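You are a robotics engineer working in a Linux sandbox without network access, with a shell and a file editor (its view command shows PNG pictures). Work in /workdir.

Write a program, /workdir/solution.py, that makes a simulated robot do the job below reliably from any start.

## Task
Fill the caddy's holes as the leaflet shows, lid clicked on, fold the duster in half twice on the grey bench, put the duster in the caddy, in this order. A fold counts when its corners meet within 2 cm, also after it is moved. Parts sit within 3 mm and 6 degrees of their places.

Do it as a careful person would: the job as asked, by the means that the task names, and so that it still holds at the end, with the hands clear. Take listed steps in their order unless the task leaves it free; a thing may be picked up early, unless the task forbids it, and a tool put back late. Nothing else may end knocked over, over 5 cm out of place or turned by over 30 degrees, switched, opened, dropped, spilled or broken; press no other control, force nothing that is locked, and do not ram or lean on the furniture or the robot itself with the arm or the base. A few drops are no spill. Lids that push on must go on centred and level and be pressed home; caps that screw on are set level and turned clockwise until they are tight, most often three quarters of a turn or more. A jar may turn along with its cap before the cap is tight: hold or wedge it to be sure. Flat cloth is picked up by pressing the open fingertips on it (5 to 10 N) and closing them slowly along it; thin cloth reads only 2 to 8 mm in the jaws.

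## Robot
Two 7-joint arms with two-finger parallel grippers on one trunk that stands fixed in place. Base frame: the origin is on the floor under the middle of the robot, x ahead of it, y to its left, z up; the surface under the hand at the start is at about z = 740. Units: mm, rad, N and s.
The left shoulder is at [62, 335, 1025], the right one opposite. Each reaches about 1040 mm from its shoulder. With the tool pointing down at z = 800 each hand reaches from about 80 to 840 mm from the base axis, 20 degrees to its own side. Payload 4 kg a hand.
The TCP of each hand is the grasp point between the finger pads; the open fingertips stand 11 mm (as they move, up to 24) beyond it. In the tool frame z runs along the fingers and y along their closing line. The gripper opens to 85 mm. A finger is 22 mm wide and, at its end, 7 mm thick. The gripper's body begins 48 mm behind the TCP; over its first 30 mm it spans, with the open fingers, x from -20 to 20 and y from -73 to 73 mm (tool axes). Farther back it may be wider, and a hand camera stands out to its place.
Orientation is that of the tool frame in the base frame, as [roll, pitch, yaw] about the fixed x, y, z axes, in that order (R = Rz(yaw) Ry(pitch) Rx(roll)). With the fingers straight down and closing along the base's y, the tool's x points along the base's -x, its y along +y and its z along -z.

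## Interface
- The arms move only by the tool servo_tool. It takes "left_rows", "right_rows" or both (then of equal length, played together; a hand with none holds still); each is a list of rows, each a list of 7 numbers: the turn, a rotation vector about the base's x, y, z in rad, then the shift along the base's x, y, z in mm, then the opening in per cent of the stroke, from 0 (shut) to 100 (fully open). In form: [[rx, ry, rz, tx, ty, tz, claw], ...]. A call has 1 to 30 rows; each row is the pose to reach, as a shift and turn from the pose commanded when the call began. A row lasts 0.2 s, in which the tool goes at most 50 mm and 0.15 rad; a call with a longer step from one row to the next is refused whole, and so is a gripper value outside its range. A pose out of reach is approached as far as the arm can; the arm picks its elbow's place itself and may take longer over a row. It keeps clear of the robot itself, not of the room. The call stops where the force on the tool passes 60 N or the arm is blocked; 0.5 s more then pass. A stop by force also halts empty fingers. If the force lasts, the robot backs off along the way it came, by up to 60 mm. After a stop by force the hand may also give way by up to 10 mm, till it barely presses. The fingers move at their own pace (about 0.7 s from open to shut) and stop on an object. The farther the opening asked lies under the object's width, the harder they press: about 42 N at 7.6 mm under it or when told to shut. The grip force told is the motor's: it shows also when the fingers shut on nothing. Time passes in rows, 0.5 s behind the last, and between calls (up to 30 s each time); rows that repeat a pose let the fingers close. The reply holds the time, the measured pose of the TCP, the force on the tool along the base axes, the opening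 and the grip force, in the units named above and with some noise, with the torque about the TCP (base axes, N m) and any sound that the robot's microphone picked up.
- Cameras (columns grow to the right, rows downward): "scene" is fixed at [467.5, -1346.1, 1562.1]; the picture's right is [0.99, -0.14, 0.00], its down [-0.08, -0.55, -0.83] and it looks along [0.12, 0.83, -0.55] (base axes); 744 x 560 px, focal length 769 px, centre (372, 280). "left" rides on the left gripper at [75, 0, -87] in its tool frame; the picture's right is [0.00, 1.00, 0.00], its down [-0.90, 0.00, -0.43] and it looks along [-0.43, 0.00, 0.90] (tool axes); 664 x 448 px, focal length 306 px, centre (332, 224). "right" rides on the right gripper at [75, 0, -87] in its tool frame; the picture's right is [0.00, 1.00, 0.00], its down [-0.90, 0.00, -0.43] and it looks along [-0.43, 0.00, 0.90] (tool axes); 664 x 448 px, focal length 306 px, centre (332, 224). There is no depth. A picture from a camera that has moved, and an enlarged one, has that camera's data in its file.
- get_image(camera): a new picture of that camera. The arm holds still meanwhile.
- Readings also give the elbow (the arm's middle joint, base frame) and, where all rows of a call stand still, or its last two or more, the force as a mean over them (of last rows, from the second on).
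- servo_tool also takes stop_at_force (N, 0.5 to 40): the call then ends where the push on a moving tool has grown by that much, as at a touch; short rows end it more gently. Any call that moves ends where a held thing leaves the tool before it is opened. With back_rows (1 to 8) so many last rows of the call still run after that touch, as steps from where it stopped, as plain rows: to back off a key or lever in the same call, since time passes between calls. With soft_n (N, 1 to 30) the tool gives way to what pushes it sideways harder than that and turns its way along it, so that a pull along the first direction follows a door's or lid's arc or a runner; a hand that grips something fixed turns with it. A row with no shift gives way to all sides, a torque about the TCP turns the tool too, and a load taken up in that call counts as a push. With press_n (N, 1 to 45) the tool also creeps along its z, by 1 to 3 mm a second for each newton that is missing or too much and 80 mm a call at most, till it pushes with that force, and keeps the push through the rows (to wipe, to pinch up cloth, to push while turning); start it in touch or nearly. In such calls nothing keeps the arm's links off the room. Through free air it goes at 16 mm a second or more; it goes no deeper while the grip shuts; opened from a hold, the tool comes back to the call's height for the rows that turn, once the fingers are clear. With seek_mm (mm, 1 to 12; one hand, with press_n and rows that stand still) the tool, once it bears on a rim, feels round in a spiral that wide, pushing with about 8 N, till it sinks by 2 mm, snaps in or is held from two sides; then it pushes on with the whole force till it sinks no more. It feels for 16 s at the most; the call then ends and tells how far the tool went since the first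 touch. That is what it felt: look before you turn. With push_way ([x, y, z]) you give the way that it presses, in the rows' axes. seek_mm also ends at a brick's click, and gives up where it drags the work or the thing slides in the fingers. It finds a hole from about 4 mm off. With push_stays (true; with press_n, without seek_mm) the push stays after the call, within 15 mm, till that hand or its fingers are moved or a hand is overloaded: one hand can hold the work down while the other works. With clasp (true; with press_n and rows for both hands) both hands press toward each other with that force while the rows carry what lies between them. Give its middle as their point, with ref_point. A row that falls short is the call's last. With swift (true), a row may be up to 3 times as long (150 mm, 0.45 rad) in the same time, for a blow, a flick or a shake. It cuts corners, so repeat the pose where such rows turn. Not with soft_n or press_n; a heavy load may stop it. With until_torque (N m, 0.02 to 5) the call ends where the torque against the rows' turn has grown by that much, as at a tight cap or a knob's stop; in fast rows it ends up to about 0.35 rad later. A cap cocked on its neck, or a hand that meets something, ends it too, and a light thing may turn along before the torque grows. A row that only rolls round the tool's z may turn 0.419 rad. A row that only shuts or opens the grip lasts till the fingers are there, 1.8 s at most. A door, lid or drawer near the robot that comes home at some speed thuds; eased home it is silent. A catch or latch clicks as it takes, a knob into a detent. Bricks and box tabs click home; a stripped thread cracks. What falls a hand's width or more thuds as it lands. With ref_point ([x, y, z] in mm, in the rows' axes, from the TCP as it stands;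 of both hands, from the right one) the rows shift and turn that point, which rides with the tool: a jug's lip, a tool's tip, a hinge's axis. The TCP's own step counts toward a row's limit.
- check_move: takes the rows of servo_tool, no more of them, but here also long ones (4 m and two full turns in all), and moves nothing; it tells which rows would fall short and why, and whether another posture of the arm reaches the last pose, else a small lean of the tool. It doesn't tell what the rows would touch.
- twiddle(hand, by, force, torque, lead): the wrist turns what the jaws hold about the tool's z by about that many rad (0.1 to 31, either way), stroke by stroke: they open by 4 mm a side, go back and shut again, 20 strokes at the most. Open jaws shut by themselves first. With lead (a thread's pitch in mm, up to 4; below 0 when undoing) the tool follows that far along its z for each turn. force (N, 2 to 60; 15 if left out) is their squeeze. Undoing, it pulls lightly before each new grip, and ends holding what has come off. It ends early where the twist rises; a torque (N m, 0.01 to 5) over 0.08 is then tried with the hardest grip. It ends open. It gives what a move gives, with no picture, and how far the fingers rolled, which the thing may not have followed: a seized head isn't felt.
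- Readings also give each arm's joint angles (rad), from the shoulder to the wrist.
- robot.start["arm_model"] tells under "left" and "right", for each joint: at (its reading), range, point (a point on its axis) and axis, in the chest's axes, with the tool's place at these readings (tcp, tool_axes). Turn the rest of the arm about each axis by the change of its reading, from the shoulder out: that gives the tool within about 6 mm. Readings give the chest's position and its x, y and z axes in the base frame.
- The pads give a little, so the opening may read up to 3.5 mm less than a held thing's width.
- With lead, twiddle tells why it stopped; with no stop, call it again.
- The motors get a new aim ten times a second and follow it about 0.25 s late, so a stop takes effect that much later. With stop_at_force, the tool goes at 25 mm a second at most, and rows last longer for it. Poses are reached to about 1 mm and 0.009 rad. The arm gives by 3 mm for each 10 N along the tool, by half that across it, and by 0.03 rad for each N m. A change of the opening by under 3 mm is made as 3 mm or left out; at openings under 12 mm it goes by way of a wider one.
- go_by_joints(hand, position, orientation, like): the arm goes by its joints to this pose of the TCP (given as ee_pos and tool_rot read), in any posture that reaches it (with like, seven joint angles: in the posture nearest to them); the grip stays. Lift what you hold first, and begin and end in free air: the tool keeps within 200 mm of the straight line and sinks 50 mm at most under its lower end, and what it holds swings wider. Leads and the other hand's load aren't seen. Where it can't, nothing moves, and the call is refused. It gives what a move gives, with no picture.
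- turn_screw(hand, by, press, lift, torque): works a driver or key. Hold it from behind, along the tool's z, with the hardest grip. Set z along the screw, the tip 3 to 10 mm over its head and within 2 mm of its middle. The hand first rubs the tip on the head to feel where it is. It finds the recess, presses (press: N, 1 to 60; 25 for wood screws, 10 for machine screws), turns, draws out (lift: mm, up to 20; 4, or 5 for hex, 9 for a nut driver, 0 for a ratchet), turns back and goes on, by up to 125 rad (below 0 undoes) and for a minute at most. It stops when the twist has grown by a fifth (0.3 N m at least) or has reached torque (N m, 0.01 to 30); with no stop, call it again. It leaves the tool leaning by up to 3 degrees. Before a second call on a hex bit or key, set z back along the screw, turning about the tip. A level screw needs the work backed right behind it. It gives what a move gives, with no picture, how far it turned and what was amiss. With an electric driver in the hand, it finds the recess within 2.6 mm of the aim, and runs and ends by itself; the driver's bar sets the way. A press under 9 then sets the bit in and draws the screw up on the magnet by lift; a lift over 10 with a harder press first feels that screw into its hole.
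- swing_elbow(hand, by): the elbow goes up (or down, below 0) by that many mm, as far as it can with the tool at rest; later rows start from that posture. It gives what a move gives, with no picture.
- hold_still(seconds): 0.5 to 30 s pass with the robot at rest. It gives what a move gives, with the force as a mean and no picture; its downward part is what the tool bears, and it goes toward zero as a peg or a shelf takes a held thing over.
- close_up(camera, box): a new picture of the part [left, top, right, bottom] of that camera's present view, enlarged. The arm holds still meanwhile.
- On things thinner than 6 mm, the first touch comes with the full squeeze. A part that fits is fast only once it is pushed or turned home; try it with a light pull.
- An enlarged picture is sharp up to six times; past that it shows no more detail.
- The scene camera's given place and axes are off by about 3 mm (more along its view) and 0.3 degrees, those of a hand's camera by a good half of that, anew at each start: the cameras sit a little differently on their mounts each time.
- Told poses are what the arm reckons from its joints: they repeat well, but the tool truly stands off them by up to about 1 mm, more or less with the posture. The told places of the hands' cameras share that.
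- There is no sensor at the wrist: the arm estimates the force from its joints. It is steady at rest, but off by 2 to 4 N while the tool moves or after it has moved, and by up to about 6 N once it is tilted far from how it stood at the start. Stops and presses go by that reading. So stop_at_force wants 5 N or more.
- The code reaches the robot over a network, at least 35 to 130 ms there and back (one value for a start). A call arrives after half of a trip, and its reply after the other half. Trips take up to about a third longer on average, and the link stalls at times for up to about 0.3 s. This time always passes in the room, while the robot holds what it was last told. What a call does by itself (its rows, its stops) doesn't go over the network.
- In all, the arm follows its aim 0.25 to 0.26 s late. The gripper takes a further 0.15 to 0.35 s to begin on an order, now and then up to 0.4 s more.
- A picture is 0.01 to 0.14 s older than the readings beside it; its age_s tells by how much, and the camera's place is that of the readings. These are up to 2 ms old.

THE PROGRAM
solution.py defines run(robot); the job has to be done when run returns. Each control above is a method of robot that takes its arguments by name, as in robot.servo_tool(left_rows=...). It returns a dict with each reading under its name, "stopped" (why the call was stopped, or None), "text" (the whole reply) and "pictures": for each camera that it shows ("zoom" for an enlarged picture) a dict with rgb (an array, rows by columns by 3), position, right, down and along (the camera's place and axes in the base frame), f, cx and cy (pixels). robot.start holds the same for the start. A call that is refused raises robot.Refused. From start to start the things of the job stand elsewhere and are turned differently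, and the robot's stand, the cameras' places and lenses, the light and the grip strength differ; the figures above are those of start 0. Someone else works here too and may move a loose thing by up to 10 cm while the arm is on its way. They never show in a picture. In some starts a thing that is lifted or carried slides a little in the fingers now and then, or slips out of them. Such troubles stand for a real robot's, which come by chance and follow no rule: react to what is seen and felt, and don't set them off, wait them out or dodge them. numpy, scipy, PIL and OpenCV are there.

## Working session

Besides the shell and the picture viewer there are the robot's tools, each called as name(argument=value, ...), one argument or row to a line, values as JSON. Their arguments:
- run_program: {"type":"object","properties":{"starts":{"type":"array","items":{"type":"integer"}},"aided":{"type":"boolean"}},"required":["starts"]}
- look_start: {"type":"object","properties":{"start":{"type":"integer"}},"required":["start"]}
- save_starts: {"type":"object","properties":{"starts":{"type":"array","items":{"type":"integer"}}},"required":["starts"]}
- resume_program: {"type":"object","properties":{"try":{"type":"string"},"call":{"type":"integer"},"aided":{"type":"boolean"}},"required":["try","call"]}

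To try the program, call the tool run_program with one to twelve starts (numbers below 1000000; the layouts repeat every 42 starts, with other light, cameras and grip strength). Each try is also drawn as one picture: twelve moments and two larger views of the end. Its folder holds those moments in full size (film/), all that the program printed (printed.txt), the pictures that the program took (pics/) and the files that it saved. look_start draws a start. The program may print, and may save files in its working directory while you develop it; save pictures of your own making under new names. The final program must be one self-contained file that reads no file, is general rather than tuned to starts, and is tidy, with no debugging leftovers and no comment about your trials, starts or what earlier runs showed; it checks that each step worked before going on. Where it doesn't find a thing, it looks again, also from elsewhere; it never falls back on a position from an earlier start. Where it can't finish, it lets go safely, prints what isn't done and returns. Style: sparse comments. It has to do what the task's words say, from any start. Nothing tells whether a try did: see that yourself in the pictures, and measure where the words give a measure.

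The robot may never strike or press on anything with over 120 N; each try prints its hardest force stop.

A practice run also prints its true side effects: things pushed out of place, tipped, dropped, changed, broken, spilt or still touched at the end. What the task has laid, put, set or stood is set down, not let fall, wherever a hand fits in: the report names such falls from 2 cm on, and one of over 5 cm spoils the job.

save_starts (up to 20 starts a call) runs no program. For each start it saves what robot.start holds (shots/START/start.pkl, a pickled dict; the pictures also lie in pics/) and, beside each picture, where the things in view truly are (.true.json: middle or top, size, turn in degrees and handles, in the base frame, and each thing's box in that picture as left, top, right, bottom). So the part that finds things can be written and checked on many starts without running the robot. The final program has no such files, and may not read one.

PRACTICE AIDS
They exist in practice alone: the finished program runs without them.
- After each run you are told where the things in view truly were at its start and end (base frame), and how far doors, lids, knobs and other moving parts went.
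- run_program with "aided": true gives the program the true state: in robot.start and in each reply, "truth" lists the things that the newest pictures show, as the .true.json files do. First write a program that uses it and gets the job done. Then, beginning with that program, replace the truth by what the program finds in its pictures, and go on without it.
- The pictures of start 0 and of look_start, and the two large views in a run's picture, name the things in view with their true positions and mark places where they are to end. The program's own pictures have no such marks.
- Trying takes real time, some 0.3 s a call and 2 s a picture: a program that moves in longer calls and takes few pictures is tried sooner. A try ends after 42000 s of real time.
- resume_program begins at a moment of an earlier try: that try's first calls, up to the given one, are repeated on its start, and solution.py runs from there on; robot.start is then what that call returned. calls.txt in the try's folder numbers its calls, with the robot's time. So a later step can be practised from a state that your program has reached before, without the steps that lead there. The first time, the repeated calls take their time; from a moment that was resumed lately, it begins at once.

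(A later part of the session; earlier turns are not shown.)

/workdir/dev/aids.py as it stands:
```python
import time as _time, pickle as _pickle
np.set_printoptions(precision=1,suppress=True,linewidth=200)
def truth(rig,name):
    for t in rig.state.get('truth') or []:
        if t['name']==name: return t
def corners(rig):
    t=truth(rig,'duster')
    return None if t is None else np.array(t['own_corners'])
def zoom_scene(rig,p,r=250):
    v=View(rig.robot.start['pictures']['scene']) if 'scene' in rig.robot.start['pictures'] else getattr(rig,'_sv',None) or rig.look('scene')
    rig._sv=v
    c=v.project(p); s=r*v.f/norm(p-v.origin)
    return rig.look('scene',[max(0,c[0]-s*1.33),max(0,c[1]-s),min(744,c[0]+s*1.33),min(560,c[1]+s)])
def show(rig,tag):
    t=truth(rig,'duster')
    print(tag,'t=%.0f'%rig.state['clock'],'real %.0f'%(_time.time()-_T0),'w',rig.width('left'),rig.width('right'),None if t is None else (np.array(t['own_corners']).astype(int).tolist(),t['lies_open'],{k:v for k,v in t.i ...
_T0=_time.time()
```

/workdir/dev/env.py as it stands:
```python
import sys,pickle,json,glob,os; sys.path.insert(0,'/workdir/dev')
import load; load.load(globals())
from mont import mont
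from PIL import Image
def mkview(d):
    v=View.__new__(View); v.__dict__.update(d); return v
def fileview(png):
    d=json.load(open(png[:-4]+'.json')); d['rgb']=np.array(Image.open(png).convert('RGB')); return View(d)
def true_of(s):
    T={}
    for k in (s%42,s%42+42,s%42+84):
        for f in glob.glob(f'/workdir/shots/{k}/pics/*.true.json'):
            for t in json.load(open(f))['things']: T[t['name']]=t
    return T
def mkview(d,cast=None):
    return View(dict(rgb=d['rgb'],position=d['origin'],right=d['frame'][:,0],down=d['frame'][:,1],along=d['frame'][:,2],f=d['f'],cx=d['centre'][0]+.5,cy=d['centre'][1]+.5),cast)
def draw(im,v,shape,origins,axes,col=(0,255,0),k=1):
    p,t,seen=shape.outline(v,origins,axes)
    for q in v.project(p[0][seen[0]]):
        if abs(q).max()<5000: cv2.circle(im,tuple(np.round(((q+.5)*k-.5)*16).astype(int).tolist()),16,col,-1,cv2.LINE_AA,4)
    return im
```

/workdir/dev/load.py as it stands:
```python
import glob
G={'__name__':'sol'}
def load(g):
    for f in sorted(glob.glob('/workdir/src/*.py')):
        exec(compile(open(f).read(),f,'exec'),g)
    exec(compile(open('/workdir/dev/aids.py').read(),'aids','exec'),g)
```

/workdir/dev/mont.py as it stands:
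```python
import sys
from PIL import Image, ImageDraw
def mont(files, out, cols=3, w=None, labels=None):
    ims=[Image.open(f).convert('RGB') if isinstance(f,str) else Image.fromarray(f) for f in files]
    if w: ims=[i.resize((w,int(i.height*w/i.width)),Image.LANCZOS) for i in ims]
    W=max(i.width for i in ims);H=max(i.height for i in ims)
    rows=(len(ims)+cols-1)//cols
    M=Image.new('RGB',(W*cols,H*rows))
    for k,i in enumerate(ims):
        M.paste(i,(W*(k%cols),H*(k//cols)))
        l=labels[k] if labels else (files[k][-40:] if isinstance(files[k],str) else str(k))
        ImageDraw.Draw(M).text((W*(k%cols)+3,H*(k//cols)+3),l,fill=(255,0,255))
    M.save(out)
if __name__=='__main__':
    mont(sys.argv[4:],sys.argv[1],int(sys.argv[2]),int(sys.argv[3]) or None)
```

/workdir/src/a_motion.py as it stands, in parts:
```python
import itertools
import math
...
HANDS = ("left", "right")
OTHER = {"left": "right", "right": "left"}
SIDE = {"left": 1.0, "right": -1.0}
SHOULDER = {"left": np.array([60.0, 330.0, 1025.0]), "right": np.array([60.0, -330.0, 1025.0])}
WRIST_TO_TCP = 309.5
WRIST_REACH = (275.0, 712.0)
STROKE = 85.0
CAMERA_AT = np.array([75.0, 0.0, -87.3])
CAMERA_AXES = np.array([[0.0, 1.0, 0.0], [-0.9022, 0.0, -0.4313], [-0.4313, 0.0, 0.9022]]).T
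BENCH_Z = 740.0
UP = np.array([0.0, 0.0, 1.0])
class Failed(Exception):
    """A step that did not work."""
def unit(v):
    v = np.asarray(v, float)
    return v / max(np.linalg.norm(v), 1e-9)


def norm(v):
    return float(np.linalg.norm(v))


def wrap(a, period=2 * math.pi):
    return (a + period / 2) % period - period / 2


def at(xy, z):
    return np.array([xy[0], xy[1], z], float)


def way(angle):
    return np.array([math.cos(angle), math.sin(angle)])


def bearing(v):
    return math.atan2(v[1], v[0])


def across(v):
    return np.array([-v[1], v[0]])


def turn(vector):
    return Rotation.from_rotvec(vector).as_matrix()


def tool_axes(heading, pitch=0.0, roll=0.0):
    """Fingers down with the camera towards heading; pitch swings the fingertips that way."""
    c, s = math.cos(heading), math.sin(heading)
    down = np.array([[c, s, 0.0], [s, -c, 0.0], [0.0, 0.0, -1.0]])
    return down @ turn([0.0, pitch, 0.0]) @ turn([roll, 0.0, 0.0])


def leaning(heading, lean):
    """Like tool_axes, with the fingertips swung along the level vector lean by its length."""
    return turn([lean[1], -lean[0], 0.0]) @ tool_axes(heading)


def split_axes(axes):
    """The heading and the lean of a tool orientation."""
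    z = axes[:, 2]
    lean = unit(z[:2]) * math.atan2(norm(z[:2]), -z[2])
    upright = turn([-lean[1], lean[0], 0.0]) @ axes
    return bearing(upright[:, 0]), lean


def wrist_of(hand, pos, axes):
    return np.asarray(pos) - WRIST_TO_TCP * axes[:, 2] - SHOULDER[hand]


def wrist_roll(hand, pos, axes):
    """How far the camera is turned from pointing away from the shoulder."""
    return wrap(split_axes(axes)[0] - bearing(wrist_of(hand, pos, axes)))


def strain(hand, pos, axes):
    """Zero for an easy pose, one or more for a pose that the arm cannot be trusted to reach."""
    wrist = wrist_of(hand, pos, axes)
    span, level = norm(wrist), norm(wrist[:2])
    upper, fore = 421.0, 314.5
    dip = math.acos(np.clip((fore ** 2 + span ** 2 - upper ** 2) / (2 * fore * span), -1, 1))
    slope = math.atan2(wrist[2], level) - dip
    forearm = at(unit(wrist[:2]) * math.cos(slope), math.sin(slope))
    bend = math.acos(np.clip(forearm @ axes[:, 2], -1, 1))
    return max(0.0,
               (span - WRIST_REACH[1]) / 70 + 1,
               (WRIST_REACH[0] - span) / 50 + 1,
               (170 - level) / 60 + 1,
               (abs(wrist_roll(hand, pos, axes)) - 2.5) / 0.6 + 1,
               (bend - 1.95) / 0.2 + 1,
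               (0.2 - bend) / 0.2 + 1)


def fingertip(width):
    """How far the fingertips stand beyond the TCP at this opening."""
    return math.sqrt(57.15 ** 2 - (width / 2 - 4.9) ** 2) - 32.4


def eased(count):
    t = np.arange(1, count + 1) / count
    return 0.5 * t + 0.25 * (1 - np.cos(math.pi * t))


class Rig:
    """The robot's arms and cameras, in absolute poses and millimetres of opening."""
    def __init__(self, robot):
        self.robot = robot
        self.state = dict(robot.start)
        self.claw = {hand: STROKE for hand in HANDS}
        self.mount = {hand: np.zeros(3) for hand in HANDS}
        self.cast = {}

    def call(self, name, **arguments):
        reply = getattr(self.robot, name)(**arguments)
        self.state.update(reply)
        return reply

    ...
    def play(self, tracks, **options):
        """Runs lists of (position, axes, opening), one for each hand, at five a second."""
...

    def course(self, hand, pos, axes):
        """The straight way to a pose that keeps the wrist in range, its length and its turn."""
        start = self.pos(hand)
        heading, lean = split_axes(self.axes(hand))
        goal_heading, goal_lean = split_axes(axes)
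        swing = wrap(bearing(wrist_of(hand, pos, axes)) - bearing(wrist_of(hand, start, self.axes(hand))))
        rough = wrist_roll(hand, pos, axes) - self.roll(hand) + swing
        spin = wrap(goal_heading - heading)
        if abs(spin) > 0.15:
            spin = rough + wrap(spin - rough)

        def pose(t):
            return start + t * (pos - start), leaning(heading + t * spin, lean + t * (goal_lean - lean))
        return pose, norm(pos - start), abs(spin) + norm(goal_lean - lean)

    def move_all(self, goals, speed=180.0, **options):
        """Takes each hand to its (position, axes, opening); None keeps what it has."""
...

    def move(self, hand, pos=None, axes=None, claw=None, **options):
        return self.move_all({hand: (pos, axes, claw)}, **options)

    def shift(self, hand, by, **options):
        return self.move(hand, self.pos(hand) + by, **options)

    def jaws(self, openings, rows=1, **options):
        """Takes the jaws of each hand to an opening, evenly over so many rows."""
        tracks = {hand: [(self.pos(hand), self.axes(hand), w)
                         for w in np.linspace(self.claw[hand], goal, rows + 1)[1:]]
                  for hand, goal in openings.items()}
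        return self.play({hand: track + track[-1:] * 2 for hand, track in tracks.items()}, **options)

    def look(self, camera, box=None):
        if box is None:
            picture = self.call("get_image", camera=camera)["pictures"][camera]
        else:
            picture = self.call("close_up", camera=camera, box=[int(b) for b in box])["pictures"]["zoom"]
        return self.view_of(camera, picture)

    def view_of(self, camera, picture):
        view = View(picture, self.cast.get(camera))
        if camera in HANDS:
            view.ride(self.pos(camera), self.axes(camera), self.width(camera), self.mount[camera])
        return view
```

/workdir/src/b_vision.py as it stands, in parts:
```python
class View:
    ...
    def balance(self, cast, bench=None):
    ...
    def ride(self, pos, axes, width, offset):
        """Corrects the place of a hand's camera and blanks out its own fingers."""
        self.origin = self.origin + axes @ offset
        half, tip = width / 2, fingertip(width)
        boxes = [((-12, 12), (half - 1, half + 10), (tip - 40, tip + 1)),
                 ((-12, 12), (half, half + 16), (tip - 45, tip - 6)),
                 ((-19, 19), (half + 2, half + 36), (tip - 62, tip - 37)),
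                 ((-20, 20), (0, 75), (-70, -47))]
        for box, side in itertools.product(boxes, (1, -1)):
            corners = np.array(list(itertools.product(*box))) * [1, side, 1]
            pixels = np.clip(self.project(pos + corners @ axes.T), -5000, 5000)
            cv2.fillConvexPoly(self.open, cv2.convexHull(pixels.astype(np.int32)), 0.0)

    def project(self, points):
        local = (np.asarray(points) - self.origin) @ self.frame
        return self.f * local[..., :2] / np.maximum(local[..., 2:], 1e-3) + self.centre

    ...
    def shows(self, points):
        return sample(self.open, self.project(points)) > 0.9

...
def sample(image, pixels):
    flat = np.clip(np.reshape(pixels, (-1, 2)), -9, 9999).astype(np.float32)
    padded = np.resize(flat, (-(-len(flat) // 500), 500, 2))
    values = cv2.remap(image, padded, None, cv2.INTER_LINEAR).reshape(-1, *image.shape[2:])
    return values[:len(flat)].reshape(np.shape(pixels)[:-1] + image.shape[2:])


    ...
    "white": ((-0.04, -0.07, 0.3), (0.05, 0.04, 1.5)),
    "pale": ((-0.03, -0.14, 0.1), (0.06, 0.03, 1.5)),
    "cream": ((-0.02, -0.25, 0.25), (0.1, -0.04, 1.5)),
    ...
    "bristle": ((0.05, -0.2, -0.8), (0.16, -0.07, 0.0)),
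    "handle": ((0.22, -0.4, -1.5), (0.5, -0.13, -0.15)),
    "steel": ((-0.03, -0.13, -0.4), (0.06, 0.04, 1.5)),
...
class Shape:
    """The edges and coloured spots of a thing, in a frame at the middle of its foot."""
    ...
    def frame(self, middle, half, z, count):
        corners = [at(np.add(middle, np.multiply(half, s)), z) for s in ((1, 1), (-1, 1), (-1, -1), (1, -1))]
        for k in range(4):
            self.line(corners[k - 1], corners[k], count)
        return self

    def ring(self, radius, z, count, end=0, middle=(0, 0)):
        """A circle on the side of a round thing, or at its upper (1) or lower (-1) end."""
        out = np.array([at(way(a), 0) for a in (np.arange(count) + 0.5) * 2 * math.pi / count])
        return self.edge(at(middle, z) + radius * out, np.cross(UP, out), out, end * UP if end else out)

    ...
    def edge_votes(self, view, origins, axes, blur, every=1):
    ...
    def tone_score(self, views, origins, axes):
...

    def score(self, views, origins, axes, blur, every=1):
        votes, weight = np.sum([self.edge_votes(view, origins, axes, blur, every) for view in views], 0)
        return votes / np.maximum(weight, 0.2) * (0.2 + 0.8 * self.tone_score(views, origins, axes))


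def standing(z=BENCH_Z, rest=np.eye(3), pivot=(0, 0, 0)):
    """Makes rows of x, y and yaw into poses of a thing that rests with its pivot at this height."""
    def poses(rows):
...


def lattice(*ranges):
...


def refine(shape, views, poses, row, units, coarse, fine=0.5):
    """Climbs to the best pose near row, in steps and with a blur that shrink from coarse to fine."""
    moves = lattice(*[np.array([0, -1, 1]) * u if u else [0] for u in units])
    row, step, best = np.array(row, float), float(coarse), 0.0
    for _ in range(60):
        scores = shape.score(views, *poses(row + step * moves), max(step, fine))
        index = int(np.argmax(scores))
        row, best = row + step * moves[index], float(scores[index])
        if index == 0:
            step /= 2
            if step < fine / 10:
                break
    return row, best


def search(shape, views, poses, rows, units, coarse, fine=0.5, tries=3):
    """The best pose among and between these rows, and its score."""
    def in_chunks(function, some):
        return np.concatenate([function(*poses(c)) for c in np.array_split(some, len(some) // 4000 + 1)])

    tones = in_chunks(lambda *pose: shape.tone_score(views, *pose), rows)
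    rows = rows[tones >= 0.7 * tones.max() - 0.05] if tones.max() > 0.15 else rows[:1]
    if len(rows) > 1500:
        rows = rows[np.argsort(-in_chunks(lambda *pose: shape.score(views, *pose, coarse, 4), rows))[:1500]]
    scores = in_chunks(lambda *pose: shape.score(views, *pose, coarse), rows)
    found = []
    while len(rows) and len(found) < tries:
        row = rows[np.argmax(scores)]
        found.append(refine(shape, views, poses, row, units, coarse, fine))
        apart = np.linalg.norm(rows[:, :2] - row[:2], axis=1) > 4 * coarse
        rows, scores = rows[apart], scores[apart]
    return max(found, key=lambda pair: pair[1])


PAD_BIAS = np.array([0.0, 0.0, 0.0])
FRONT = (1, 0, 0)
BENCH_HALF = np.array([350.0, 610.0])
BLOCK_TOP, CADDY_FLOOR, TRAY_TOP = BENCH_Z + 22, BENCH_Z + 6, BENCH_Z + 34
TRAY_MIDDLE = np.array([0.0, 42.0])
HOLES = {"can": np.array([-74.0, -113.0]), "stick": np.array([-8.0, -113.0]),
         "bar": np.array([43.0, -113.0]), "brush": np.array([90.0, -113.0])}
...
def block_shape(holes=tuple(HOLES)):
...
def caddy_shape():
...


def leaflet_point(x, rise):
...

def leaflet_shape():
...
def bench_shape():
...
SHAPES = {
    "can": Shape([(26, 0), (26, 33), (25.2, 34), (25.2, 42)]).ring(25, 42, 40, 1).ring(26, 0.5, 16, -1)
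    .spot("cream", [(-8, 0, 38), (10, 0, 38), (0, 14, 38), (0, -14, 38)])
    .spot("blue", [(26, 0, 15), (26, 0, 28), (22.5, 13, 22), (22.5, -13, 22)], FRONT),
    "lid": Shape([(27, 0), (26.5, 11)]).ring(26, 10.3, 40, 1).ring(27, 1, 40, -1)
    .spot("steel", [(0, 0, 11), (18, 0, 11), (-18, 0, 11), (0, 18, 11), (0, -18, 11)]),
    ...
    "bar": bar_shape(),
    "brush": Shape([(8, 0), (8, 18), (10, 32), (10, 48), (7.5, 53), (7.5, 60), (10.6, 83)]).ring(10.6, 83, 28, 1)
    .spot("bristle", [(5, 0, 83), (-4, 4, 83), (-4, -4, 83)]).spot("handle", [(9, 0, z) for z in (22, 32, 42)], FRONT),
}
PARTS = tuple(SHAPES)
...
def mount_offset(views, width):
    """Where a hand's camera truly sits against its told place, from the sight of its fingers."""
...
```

View /workdir/tmp/m.png

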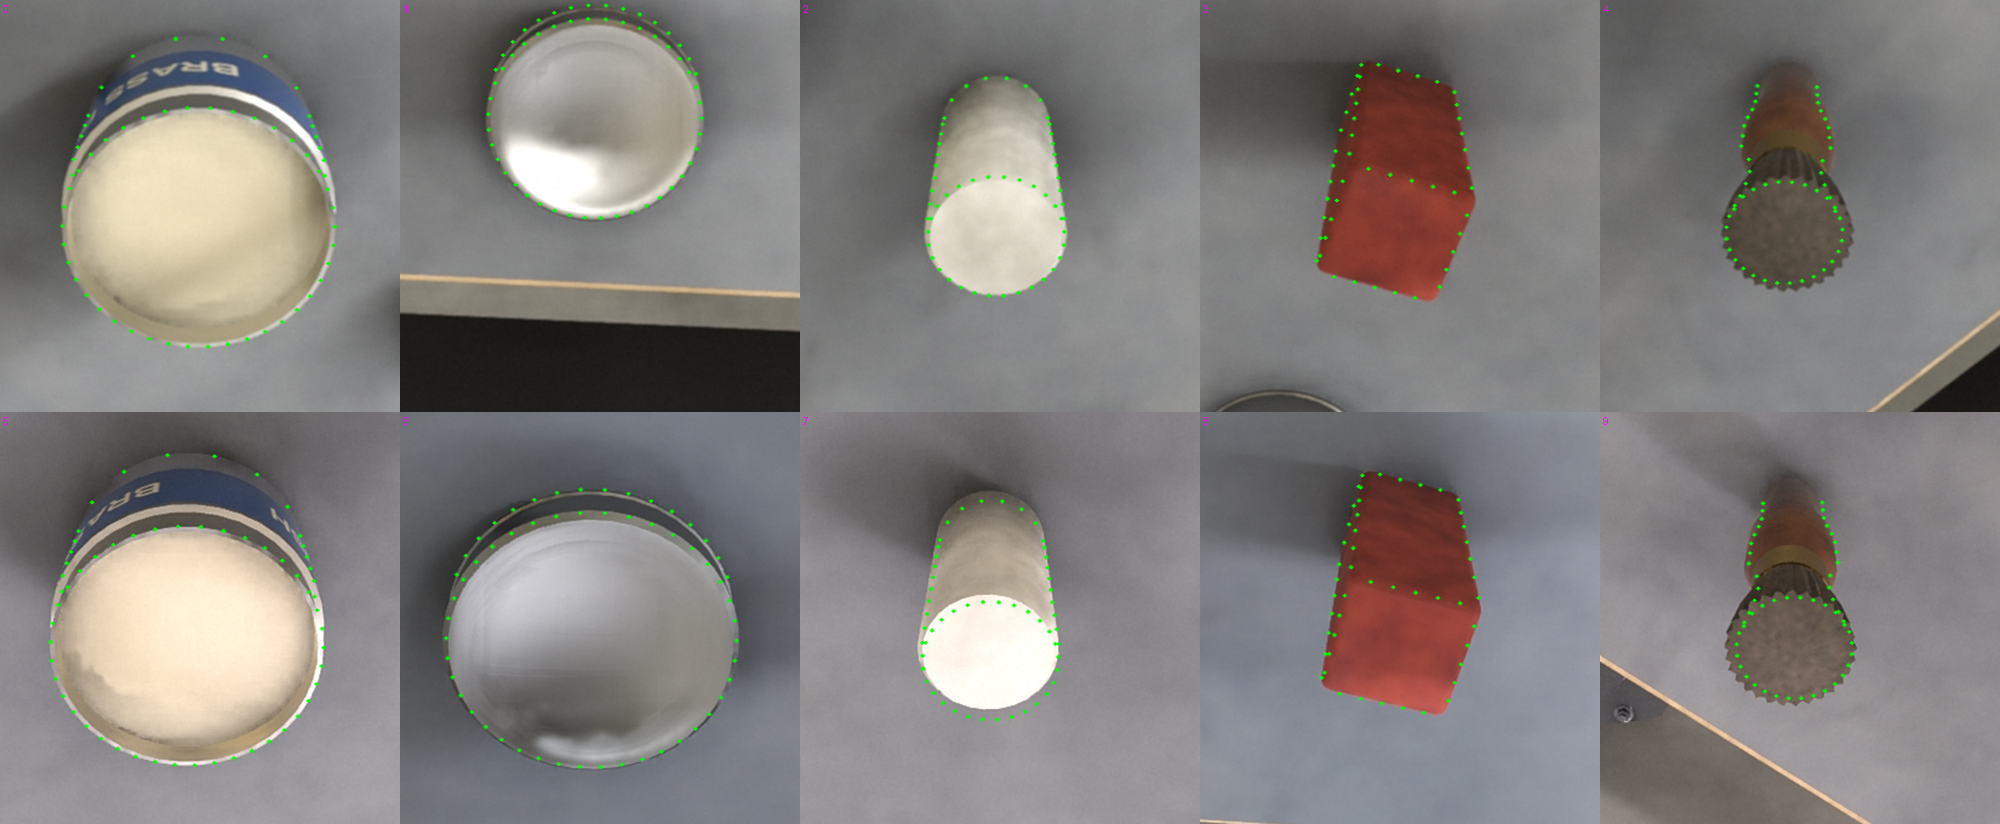

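```bash
cd /workdir && python3 - <<'E'
s=open('src/b_vision.py').read()
s=s.replace('''    def score(self, views, origins, axes, blur, every=1):
        votes, weight = np.sum([self.edge_votes(view, origins, axes, blur, every) for view in views], 0)
        return votes / np.maximum(weight, 0.2) * (0.2 + 0.8 * self.tone_score(views, origins, axes))
''','''    def edge_score(self, views, origins, axes, blur, every=1):
        votes, weight = np.sum([self.edge_votes(view, origins, axes, blur, every) for view in views], 0)
        return votes / np.maximum(weight, 0.2)

    def score(self, views, origins, axes, blur, every=1):
        return self.edge_score(views, origins, axes, blur, every) * (0.2 + 0.8 * self.tone_score(views, origins, axes))
''')
s=s.replace('''    row, step, best = np.array(row, float), float(coarse), 0.0
    for _ in range(60):
        scores = shape.score(views, *poses(row + step * moves), max(step, fine))
        index = int(np.argmax(scores))
        row, best = row + step * moves[index], float(scores[index])
''','''    row, step = np.array(row, float), float(coarse)
    for _ in range(60):
        judge = shape.score if step > 2.5 else shape.edge_score
        index = int(np.argmax(judge(views, *poses(row + step * moves), max(step, fine))))
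        row = row + step * moves[index]
''').replace("    return row, best\n","    return row, float(shape.score(views, *poses(row[None]), fine)[0])\n")
s=s.replace("(7.5, 53), (7.5, 60), (10.6, 83)]).ring(10.6, 83, 28, 1)","(8, 53), (8, 60), (12, 83)]).ring(11.9, 83, 28, 1)")
s=s.replace('"pale": ((-0.03, -0.14, 0.1)','"pale": ((-0.03, -0.14, 0.0)').replace('"handle": ((0.22, -0.4, -1.5), (0.5, -0.13, -0.15))','"handle": ((0.17, -0.4, -1.5), (0.5, -0.1, -0.1))')
open('src/b_vision.py','w').write(s)
E
python3 dev/t_close.py | grep -E "stick|brush"
cat > dev/t_wide.py <<'E'
import sys,time; sys.path.insert(0,'dev')
from env import *
N={'blue polish can':'can','can lid':'lid','white lime stick':'stick','red rouge bar':'bar','dabbing brush':'brush'}
ims=[]
for s in map(int,sys.argv[1:]):
    d=pickle.load(open(f'shots/{s}/start.pkl','rb')); T=true_of(s); t0=time.time()
    rig=Rig(type('R',(),{'start':d})); V=[rig.view_of(c,d['pictures'][c]) for c in ('left','right','scene')]
    b,sb=search(bench_shape(),V,standing(),lattice(np.arange(450,1000,10),np.arange(-500,500,10),[0]),(1,1,0.002),8,2)
    o='%2d bench %.0f %.2f'%(s,norm(b[:2]-T['grey bench']['top'][:2]),sb)
    for v in V: v.balance(None,(b[:2]-BENCH_HALF,b[:2]+[60,610]))
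    c,sc=search(caddy_shape(),V,standing(),lattice(b[0]+np.arange(-260,200,16),b[1]+np.arange(-520,520,16),np.arange(0,6.28,.175)),(1,1,0.008),8,1.5)
    t=T['wooden caddy']; o+=' caddy %.0f %.0f %.2f'%(norm(c[:2]-t['centre'][:2]),math.degrees(wrap(c[2]-math.radians(t['yaw']))),sc)
    l,sl=search(leaflet_shape(),V,standing(),lattice(b[0]+np.arange(0,320,20),b[1]+np.arange(-420,420,20),np.arange(-.6,.61,.12)-1.57),(1,1,0.005),10,2)
    t=T.get('leaflet'); o+=' leaf %s %.2f (%d %d %d)'%('%.0f'%norm(l[:2]-t['centre'][:2]) if t else '-',sl,*(l-b)[:2],math.degrees(l[2]))
    ims.append(draw(V[2].rgb.copy(),V[2],leaflet_shape(),*standing()(l[None])))
    for n,k in N.items():
        bar=k=='bar'
        r,sr=search(SHAPES[k],V[:2],standing(),lattice(b[0]+np.arange(-340,150,4),b[1]+np.arange(-600,600,4),[0,.52,1.05] if bar else [0]),(1,1,.07*bar),3,1.2)
        o+=' %s %.0f %.2f'%(k,norm(r[:2]-T[n]['centre'][:2]),sr)
    print(o,'%.0fs'%(time.time()-t0),flush=True)
mont(ims[:3],'tmp/m.png',3,600)
E
export OMP_NUM_THREADS=1 OPENBLAS_NUM_THREADS=1; (python3 dev/t_wide.py $(seq 21 41) > tmp/b.txt &  python3 dev/t_wide.py $(seq 0 20); wait; cat tmp/b.txt)
```

```text
3 left stick [-0.91 -0.19] 0.56  0.1s
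3 left brush [ 1.7  -0.16] 0.43  0.1s
5 right stick [-0.23  1.33] 0.59  0.1s
5 right brush [1.46 0.8 ] 0.40  0.1s
12 right stick [-2.67  0.93] 0.33  0.1s
12 right brush [0.65 0.59] 0.52  0.1s
30 right stick [-0.62  0.94] 0.55  0.1s
30 right brush [2.11 0.87] 0.44  0.1s
 0 bench 21 0.48 caddy 10 -1 0.46 leaf - 0.63 (210 -66 -79) can 3 0.41 lid 2 0.53 stick 361 0.34 bar 5 0.44 brush 478 0.45 2s
 1 bench 18 0.40 caddy 2 -0 0.57 leaf 4 0.68 (233 -89 -89) can 648 0.13 lid 766 0.36 stick 499 0.25 bar 3 0.24 brush 310 0.47 2s
 2 bench 111 0.43 caddy 5 -1 0.58 leaf - 0.62 (133 -10 -87) can 2 0.53 lid 0 0.61 stick 1 0.52 bar 4 0.62 brush 1 0.56 2s
 3 bench 15 0.43 caddy 2 -0 0.69 leaf 1 0.62 (240 87 -90) can 1 0.54 lid 392 0.34 stick 1 0.50 bar 1 0.56 brush 8 0.54 2s
 4 bench 14 0.45 caddy 0 -0 0.61 leaf 5 0.56 (142 80 -94) can 2 0.51 lid 2 0.77 stick 2 0.63 bar 3 0.55 brush 6 0.44 2s
 5 bench 12 0.46 caddy 2 0 0.58 leaf - 0.66 (255 58 -89) can 1 0.53 lid 1 0.71 stick 0 0.52 bar 2 0.48 brush 0 0.57 2s
 6 bench 10 0.37 caddy 1 -0 0.56 leaf - 0.45 (224 -89 -99) can 4 0.55 lid 5 0.70 stick 3 0.53 bar 4 0.50 brush 5 0.46 2s
 7 bench 7 0.48 caddy 4 0 0.64 leaf 8 0.58 (222 -119 -80) can 483 0.14 lid 680 0.35 stick 1 0.48 bar 500 0.13 brush 3 0.67 2s
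 8 bench 470 0.41 caddy 225 172 0.17 leaf - 0.20 (216 -390 -99) can 110 0.56 lid 2 0.77 stick 2 0.57 bar 1 0.55 brush 1 0.66 2s
 9 bench 11 0.48 caddy 2 0 0.64 leaf 10 0.62 (258 -88 -91) can 380 0.13 lid 712 0.26 stick 1 0.58 bar 584 0.06 brush 725 0.28 2s
10 bench 212 0.42 caddy 2 -1 0.61 leaf 6 0.60 (175 154 -77) can 676 0.20 lid 3 0.76 stick 2 0.57 bar 2 0.55 brush 1 0.59 2s
11 bench 18 0.53 caddy 4 0 0.57 leaf - 0.63 (175 115 -90) can 0 0.60 lid 2 0.69 stick 391 0.60 bar 1 0.61 brush 3 0.63 2s
12 bench 113 0.32 caddy 1 -0 0.63 leaf - 0.50 (353 65 -92) can 2 0.66 lid 2 0.75 stick 1 0.55 bar 2 0.58 brush 1 0.59 2s
13 bench 11 0.40 caddy 2 -0 0.63 leaf - 0.51 (179 120 -97) can 3 0.55 lid 3 0.76 stick 4 0.44 bar 4 0.62 brush 3 0.62 2s
14 bench 9 0.40 caddy 2 -1 0.58 leaf - 0.49 (246 71 -94) can 1 0.48 lid 2 0.64 stick 1 0.58 bar 2 0.59 brush 747 0.55 2s
15 bench 12 0.50 caddy 3 -1 0.52 leaf - 0.58 (258 -65 -83) can 3 0.51 lid 6 0.62 stick 4 0.50 bar 3 0.49 brush 4 0.67 2s
16 bench 421 0.42 caddy 424 -88 0.10 leaf - 0.46 (217 -347 -89) can 3 0.63 lid 2 0.76 stick 2 0.61 bar 2 0.59 brush 1 0.44 2s
17 bench 10 0.39 caddy 2 -0 0.55 leaf - 0.50 (222 13 -81) can 3 0.57 lid 3 0.74 stick 2 0.52 bar 2 0.46 brush 1 0.64 2s
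18 bench 10 0.40 caddy 2 0 0.61 leaf 4 0.54 (222 20 -83) can 1 0.58 lid 2 0.65 stick 0 0.51 bar 481 0.10 brush 1 0.45 2s
19 bench 10 0.31 caddy 3 0 0.34 leaf 9 0.45 (208 102 -98) can 2 0.35 lid 493 0.39 stick 2 0.58 bar 3 0.65 brush 5 0.66 2s
20 bench 13 0.40 caddy 2 -0 0.61 leaf - 0.63 (215 70 -92) can 1 0.62 lid 2 0.71 stick 3 0.64 bar 2 0.61 brush 3 0.54 2s
21 bench 18 0.41 caddy 4 0 0.57 leaf - 0.58 (219 -55 -99) can 1 0.66 lid 4 0.75 stick 2 0.49 bar 2 0.60 brush 2 0.61 2s
22 bench 11 0.43 caddy 2 -0 0.40 leaf 9 0.41 (151 126 -100) can 2 0.59 lid 1 0.67 stick 2 0.66 bar 1 0.54 brush 2 0.63 2s
23 bench 11 0.32 caddy 2 0 0.57 leaf - 0.58 (219 63 -86) can 3 0.69 lid 3 0.72 stick 4 0.82 bar 3 0.64 brush 3 0.52 2s
24 bench 10 0.45 caddy 4 -0 0.66 leaf - 0.54 (178 32 -89) can 3 0.48 lid 3 0.67 stick 3 0.49 bar 3 0.57 brush 3 0.61 2s
25 bench 16 0.44 caddy 4 -0 0.62 leaf - 0.57 (230 75 -96) can 2 0.53 lid 2 0.65 stick 0 0.51 bar 1 0.54 brush 2 0.59 2s
26 bench 77 0.47 caddy 3 -0 0.64 leaf 4 0.52 (145 134 -71) can 596 0.24 lid 3 0.71 stick 587 0.45 bar 1 0.48 brush 3 0.52 2s
27 bench 13 0.53 caddy 2 -0 0.65 leaf 8 0.61 (146 110 -87) can 2 0.58 lid 2 0.73 stick 1 0.52 bar 4 0.56 brush 1 0.59 2s
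28 bench 13 0.42 caddy 1 1 0.52 leaf - 0.57 (186 140 -89) can 1 0.55 lid 5 0.76 stick 3 0.45 bar 4 0.64 brush 384 0.18 2s
29 bench 10 0.37 caddy 1 -0 0.69 leaf 1 0.52 (203 5 -89) can 2 0.68 lid 2 0.76 stick 408 0.31 bar 5 0.22 brush 455 0.24 2s
30 bench 15 0.35 caddy 3 0 0.49 leaf - 0.44 (163 -23 -90) can 4 0.59 lid 1 0.75 stick 4 0.54 bar 0 0.67 brush 3 0.69 2s
31 bench 13 0.44 caddy 0 -0 0.53 leaf - 0.59 (223 -10 -91) can 5 0.52 lid 177 0.65 stick 338 0.59 bar 2 0.58 brush 3 0.49 2s
32 bench 6 0.45 caddy 1 -0 0.68 leaf 6 0.56 (231 -111 -84) can 2 0.55 lid 1 0.68 stick 2 0.62 bar 3 0.65 brush 2 0.65 2s
33 bench 187 0.48 caddy 2 -1 0.48 leaf - 0.45 (224 -129 -86) can 5 0.67 lid 276 0.74 stick 14 0.66 bar 3 0.63 brush 329 0.66 2s
34 bench 88 0.39 caddy 0 0 0.39 leaf 6 0.51 (156 156 -78) can 1 0.80 lid 209 0.70 stick 2 0.56 bar 1 0.65 brush 1 0.54 2s
35 bench 18 0.42 caddy 2 -0 0.47 leaf 22 0.47 (121 94 -98) can 3 0.52 lid 2 0.74 stick 2 0.47 bar 2 0.54 brush 1 0.64 2s
36 bench 10 0.40 caddy 3 -0 0.55 leaf - 0.55 (243 -77 -87) can 1 0.57 lid 1 0.77 stick 683 0.50 bar 1 0.61 brush 2 0.59 2s
37 bench 11 0.44 caddy 4 0 0.58 leaf - 0.59 (186 111 -79) can 1 0.74 lid 3 0.72 stick 2 0.61 bar 1 0.59 brush 2 0.54 2s
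38 bench 11 0.44 caddy 2 -0 0.54 leaf - 0.41 (262 -63 -89) can 4 0.58 lid 4 0.71 stick 2 0.56 bar 1 0.62 brush 2 0.58 2s
39 bench 15 0.53 caddy 2 -0 0.53 leaf 4 0.51 (216 -22 -96) can 2 0.51 lid 140 0.46 stick 4 0.43 bar 3 0.68 brush 4 0.35 2s
40 bench 17 0.55 caddy 2 -0 0.65 leaf - 0.64 (237 -77 -83) can 3 0.75 lid 1 0.73 stick 1 0.52 bar 3 0.62 brush 1 0.61 2s
41 bench 11 0.50 caddy 2 0 0.65 leaf - 0.56 (180 -74 -91) can 2 0.47 lid 1 0.61 stick 283 0.56 bar 2 0.44 brush 2 0.44 2s
```

```bash
cd /workdir && python3 - <<'E'
s=open('src/b_vision.py').read()
i=s.index('def refine('); j=s.index('def search(')
s=s[:i]+'''def refine(shape, views, poses, row, units, coarse, fine=0.5):
    """Climbs to the best pose near row, in steps and with a blur that shrink from coarse to fine."""
    near = [0, -0.5, 0.5, -1, 1, -1.7, 1.7][:{1: 7, 2: 7, 3: 5}.get(np.count_nonzero(units), 3)]
    moves = lattice(*[np.array(near) * u if u else [0] for u in units])
    row, step = np.array(row, float), float(coarse)
    for _ in range(60):
        judge = shape.score if step > 2.5 else shape.edge_score
        index = int(np.argmax(judge(views, *poses(row + 1.5 * step * moves), max(step, fine))))
        row = row + 1.5 * step * moves[index]
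        if index == 0:
            step /= 2
            if step < fine / 10:
                break
    return row, float(shape.score(views, *poses(row[None]), fine)[0])


'''+s[j:]
s=s.replace('''            corners = np.array(list(itertools.product(*box))) * [1, side, 1]
            pixels = np.clip(self.project(pos + corners @ axes.T), -5000, 5000)
            cv2.fillConvexPoly(self.open, cv2.convexHull(pixels.astype(np.int32)), 0.0)
''','''            self.blank(pos + (lattice(*box) * [1, side, 1]) @ axes.T)

    def blank(self, points):
        """Leaves out the part of the picture that a convex thing with these points covers."""
        pixels = np.clip(self.project(points), -5000, 5000).astype(np.int32)
        self.open = cv2.fillConvexPoly(self.open.copy(), cv2.convexHull(pixels), 0.0)

    def without(self, things):
        view = copy.copy(self)
        for points in things:
            if np.all((points - self.origin) @ self.frame[:, 2] > 5):
                view.blank(points)
        return view

    def yellow(self):
        """Where the picture shows the duster."""
        red, blue, light = cv2.split(self.tones)
        sure = (blue < -0.6) & (red < 0.4) & (light > -0.9) & (self.open > 0)
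        likely = (blue < -0.33 - 0.3 * np.maximum(red - 0.1, 0)) & (red < 0.42)
        count, labels = cv2.connectedComponents(likely.astype(np.uint8), connectivity=4)
        votes = np.bincount(labels[sure], minlength=count)
        return likely & (votes > max(30, 0.03 * votes.max()))[labels]
''')
s=s.replace("(8, 53), (8, 60), (12, 83)]).ring(11.9, 83, 28, 1)","(8, 51), (8, 58), (12.2, 80)]).ring(12.1, 80, 28, 1)").replace("(10, 32), (10, 48)","(10, 32), (10, 46)").replace("[(5, 0, 83), (-4, 4, 83), (-4, -4, 83)]","[(5, 0, 80), (-4, 4, 80), (-4, -4, 80)]")
s=s.replace("PAD_BIAS = np.array([0.0, 0.0, 0.0])","PAD_BIAS = np.array([-0.1, 0.0, -0.2])")
open('src/b_vision.py','w').write(s)
s=open('src/a_motion.py').read()
s=s.replace("import itertools","import copy\nimport itertools")
s=s.replace("               (170 - level) / 60 + 1,\n","               (170 - level) / 60 + 1,\n               (335 - norm(wrist - upper * UP)) / 50 + 1,\n")
i=s.index('    def course('); j=s.index('    def move(self')
s=s[:i]+'''    def leg(self, hand, start, goal, roll):
        """The straight way between two poses that keeps the wrist in range, and its length in rows."""
        heading, lean = split_axes(start[1])
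        goal_heading, goal_lean = split_axes(goal[1])
        swing = wrap(bearing(wrist_of(hand, *goal)) - bearing(wrist_of(hand, *start)))
        rough = wrist_roll(hand, *goal) - roll + swing
        spin = wrap(goal_heading - heading)
        if abs(spin) > 0.15:
            spin = rough + wrap(spin - rough)

        def pose(t):
            return start[0] + t * (goal[0] - start[0]), leaning(heading + t * spin, lean + t * (goal_lean - lean))
        return pose, norm(goal[0] - start[0]), abs(spin) + norm(goal_lean - lean)

    def legs(self, hand, goals):
        start, roll = (self.pos(hand), self.axes(hand)), self.roll(hand)
        for pos, axes in goals:
            goal = start[0] if pos is None else np.asarray(pos, float), start[1] if axes is None else axes
            yield self.leg(hand, start, goal, roll)
            start, roll = goal, wrist_roll(hand, *goal) if axes is not None else roll

    def follow(self, routes, claws=None, speed=185.0, **options):
        """Takes the hands together through their lists of (position, axes); None keeps what a hand has."""
        tracks = {hand: [] for hand in routes}
        claws = {**self.claw, **{hand: w for hand, w in (claws or {}).items() if w is not None}}
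        for legs in zip(*(self.legs(hand, goals) for hand, goals in routes.items())):
            count = max(math.ceil(max(length / (0.2 * speed), angle / 0.112, 1)) for _, length, angle in legs)
            for hand, (pose, _, _) in zip(routes, legs):
                tracks[hand] += [(*pose(t), claws[hand]) for t in eased(count)]
        return self.play(tracks, **options)

'''+s[j:]
s=s.replace("return self.move_all({hand: (pos, axes, claw)}, **options)","return self.follow({hand: [(pos, axes)]}, {hand: claw}, **options)")
s=s.replace('''    def view_of(''','''    def peer(self, hand, point, radius):
        """An enlarged picture from a hand of what lies round a point."""
        local = CAMERA_AXES.T @ (self.axes(hand).T @ (point - self.pos(hand)) - CAMERA_AT)
        lens = self.lens[hand]
        half = np.minimum(lens.size / lens.size[1] * max(radius * lens.f / local[2], 40), lens.size / 2)
        middle = np.clip(lens.f * local[:2] / local[2] + lens.centre, half, lens.size - half)
        return self.look(hand, [*(middle - half), *(middle + half)])

    def unwind(self, hand, pos, axes):
        """Goes to a pose by the joints, into the plain posture with the elbow up."""
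        self.call("go_by_joints", hand=hand, position=[float(p) for p in pos], like=plain_posture(hand, pos, axes),
                  orientation=[float(a) for a in Rotation.from_matrix(axes).as_euler("xyz")])

    def is_at(self, hand, pos, axes, within=6.0):
        return norm(self.pos(hand) - pos) < within and Rotation.from_matrix(self.axes(hand) @ axes.T).magnitude() < 0.05

    def view_of(''')
s=s.replace("        self.cast = {}\n","        self.cast = {}\n        self.lens = {}\n").replace("            view.ride(self.pos(camera), self.axes(camera), self.width(camera), self.mount[camera])\n","            view.ride(self.pos(camera), self.axes(camera), self.width(camera), self.mount[camera])\n            self.lens.setdefault(camera, view)\n")
i=s.index('def strain('); j=s.index('def fingertip(')
s=s[:i]+'''def arm_angles(hand, pos, axes):
    """The bends of shoulder, elbow and wrist with the elbow straight up."""
    wrist = wrist_of(hand, pos, axes)
    span, rise = norm(wrist), math.atan2(wrist[2], norm(wrist[:2]))
    lift, dip = (math.acos(max(-1, min(1, (a * a + span * span - b * b) / (2 * a * span))))
                 for a, b in ((UPPER_ARM, FOREARM), (FOREARM, UPPER_ARM)))
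    forearm = at(unit(wrist[:2]) * math.cos(rise - dip), math.sin(rise - dip))
    return math.pi / 2 - rise - lift, lift + dip, math.acos(max(-1, min(1, forearm @ axes[:, 2])))


def plain_posture(hand, pos, axes):
    shoulder, elbow, bend = arm_angles(hand, pos, axes)
    swing, roll = bearing(wrist_of(hand, pos, axes)), wrist_roll(hand, pos, axes)
    return [-SIDE[hand] * swing, shoulder, 0.0, elbow, 0.0, bend, -SIDE[hand] * roll]


def strain(hand, pos, axes):
    """Zero for an easy pose, one or more for a pose that the arm cannot be trusted to reach."""
    wrist = wrist_of(hand, pos, axes)
    shoulder, _, bend = arm_angles(hand, pos, axes)
    return max(0.0, 1 + max((norm(wrist) - WRIST_REACH[1]) / 70,
                            (WRIST_REACH[0] - norm(wrist)) / 50,
                            (170 - norm(wrist[:2])) / 60,
                            (0.06 - shoulder) / 0.15,
                            (abs(wrist_roll(hand, pos, axes)) - 2.5) / 0.6,
                            (bend - 1.97) / 0.2,
                            (0.12 - bend) / 0.15))


'''+s[j:]
s=s.replace("WRIST_TO_TCP = 309.5","UPPER_ARM, FOREARM, WRIST_TO_TCP = 421.0, 314.5, 309.5")
s=s.replace('''def tool_axes(heading, pitch=0.0, roll=0.0):
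    """Fingers down with the camera towards heading; pitch swings the fingertips that way."""
    c, s = math.cos(heading), math.sin(heading)
    down = np.array([[c, s, 0.0], [s, -c, 0.0], [0.0, 0.0, -1.0]])
    return down @ turn([0.0, pitch, 0.0]) @ turn([roll, 0.0, 0.0])
''','''def tool_axes(heading, pitch=0.0):
    """Fingers down with the camera towards heading; pitch swings the fingertips that way."""
    c, s, cp, sp = math.cos(heading), math.sin(heading), math.cos(pitch), math.sin(pitch)
    return np.array([[c * cp, s, c * sp], [s * cp, -c, s * sp], [sp, 0.0, -cp]])
''')
s=s.replace('''    lean = unit(z[:2]) * math.atan2(norm(z[:2]), -z[2])
    upright = turn([-lean[1], lean[0], 0.0]) @ axes
    return bearing(upright[:, 0]), lean
''','''    lean = unit(z[:2]) * math.atan2(norm(z[:2]), -z[2])
    return math.atan2(axes[1, 0] + axes[0, 1], axes[0, 0] - axes[1, 1]), lean
''').replace("    return float(np.linalg.norm(v))","    return math.hypot(*v)").replace("v / max(np.linalg.norm(v), 1e-9)","v / max(norm(v), 1e-9)")
open('src/a_motion.py','w').write(s)
E
cat > src/c_world.py <<'E'
SIZES = {"can": (26.0, 42.0), "lid": (27.0, 11.0), "stick": (13.0, 56.0), "bar": (16.0, 62.0), "brush": (12.0, 83.0)}
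PARK = {hand: (np.array([385.0, 510.0 * SIDE[hand], 950.0]), tool_axes(0.0)) for hand in HANDS}


def hand_balls(width):
    """Balls (x, y, z, radius) that fill a hand, in its tool frame; the first sixteen are the pads."""
    half, tip = width / 2, fingertip(width)
    finger = [(x, half + 3, tip - z, 5) for x in (-6, 6) for z in (5, 14, 23, 32)]
    links = [(0, half + 7, tip - 26, 9), (0, 46, -78, 21), (0, 15, -68, 20), (55, 28, -148, 24)]
    links += [ball for x in (-6, 6) for ball in ((x, half + 18, tip - 50, 14), (x, half / 2 + 36, -56, 15))]
    body = [(80, 0, -97, 23), (-42, 0, -95, 24), (0, 0, -310, 56)] + [(0, 0, -z, 43) for z in range(118, 300, 32)]
    mirrored = [[(x, y * side, z, r) for x, y, z, r in balls for side in (1, -1)] for balls in (finger, links)]
    return np.array(mirrored[0] + mirrored[1] + body, float)


def placed(balls, pos, axes):
    return np.c_[pos + balls[:, :3] @ axes.T, balls[:, 3]]


def box_distance(*overhangs):
    overhangs = np.stack(np.broadcast_arrays(*overhangs))
    return np.linalg.norm(np.maximum(overhangs, 0), axis=0) + np.minimum(overhangs.max(0), 0)


def into(frame, points):
    """The two level coordinates of points in a frame given as x, y and yaw."""
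    off = np.asarray(points)[..., :2] - frame[:2]
    return off @ way(frame[2]), off @ across(way(frame[2]))


def out_of(frame, points):
    points = np.array(points, float)
    points[..., :2] = frame[:2] + points[..., :2] @ np.array([way(frame[2]), across(way(frame[2]))])
    return points


def part_hull(name, origin, axes, margin=2.0):
    radius, height = SIZES[name]
    return origin + np.array([at((radius + margin) * way(a), z) for a in np.arange(0, 6.28, 0.4)
                              for z in (-margin, height + margin)]) @ axes.T


def part_balls(name, origin, axes):
    radius, height = SIZES[name]
    if name in ("can", "lid"):
        balls = [(*(radius - 5) * way(a), z, 5) for a in np.arange(0, 6.28, 0.785) for z in (5, height - 5)]
    else:
        balls = [(0, 0, z, radius) for z in np.linspace(radius, height - radius, 4)]
    return placed(np.array(balls, float), origin, axes)


class Workplace:
    """What stands where, and how the hands get about among it."""

    def __init__(self, rig):
        self.rig = rig
        self.bench = self.caddy = self.leaflet = None
        self.parts = {}
        self.heap = np.zeros((0, 2))

    def bench_margin(self, points):
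        u, v = into(self.bench, points)
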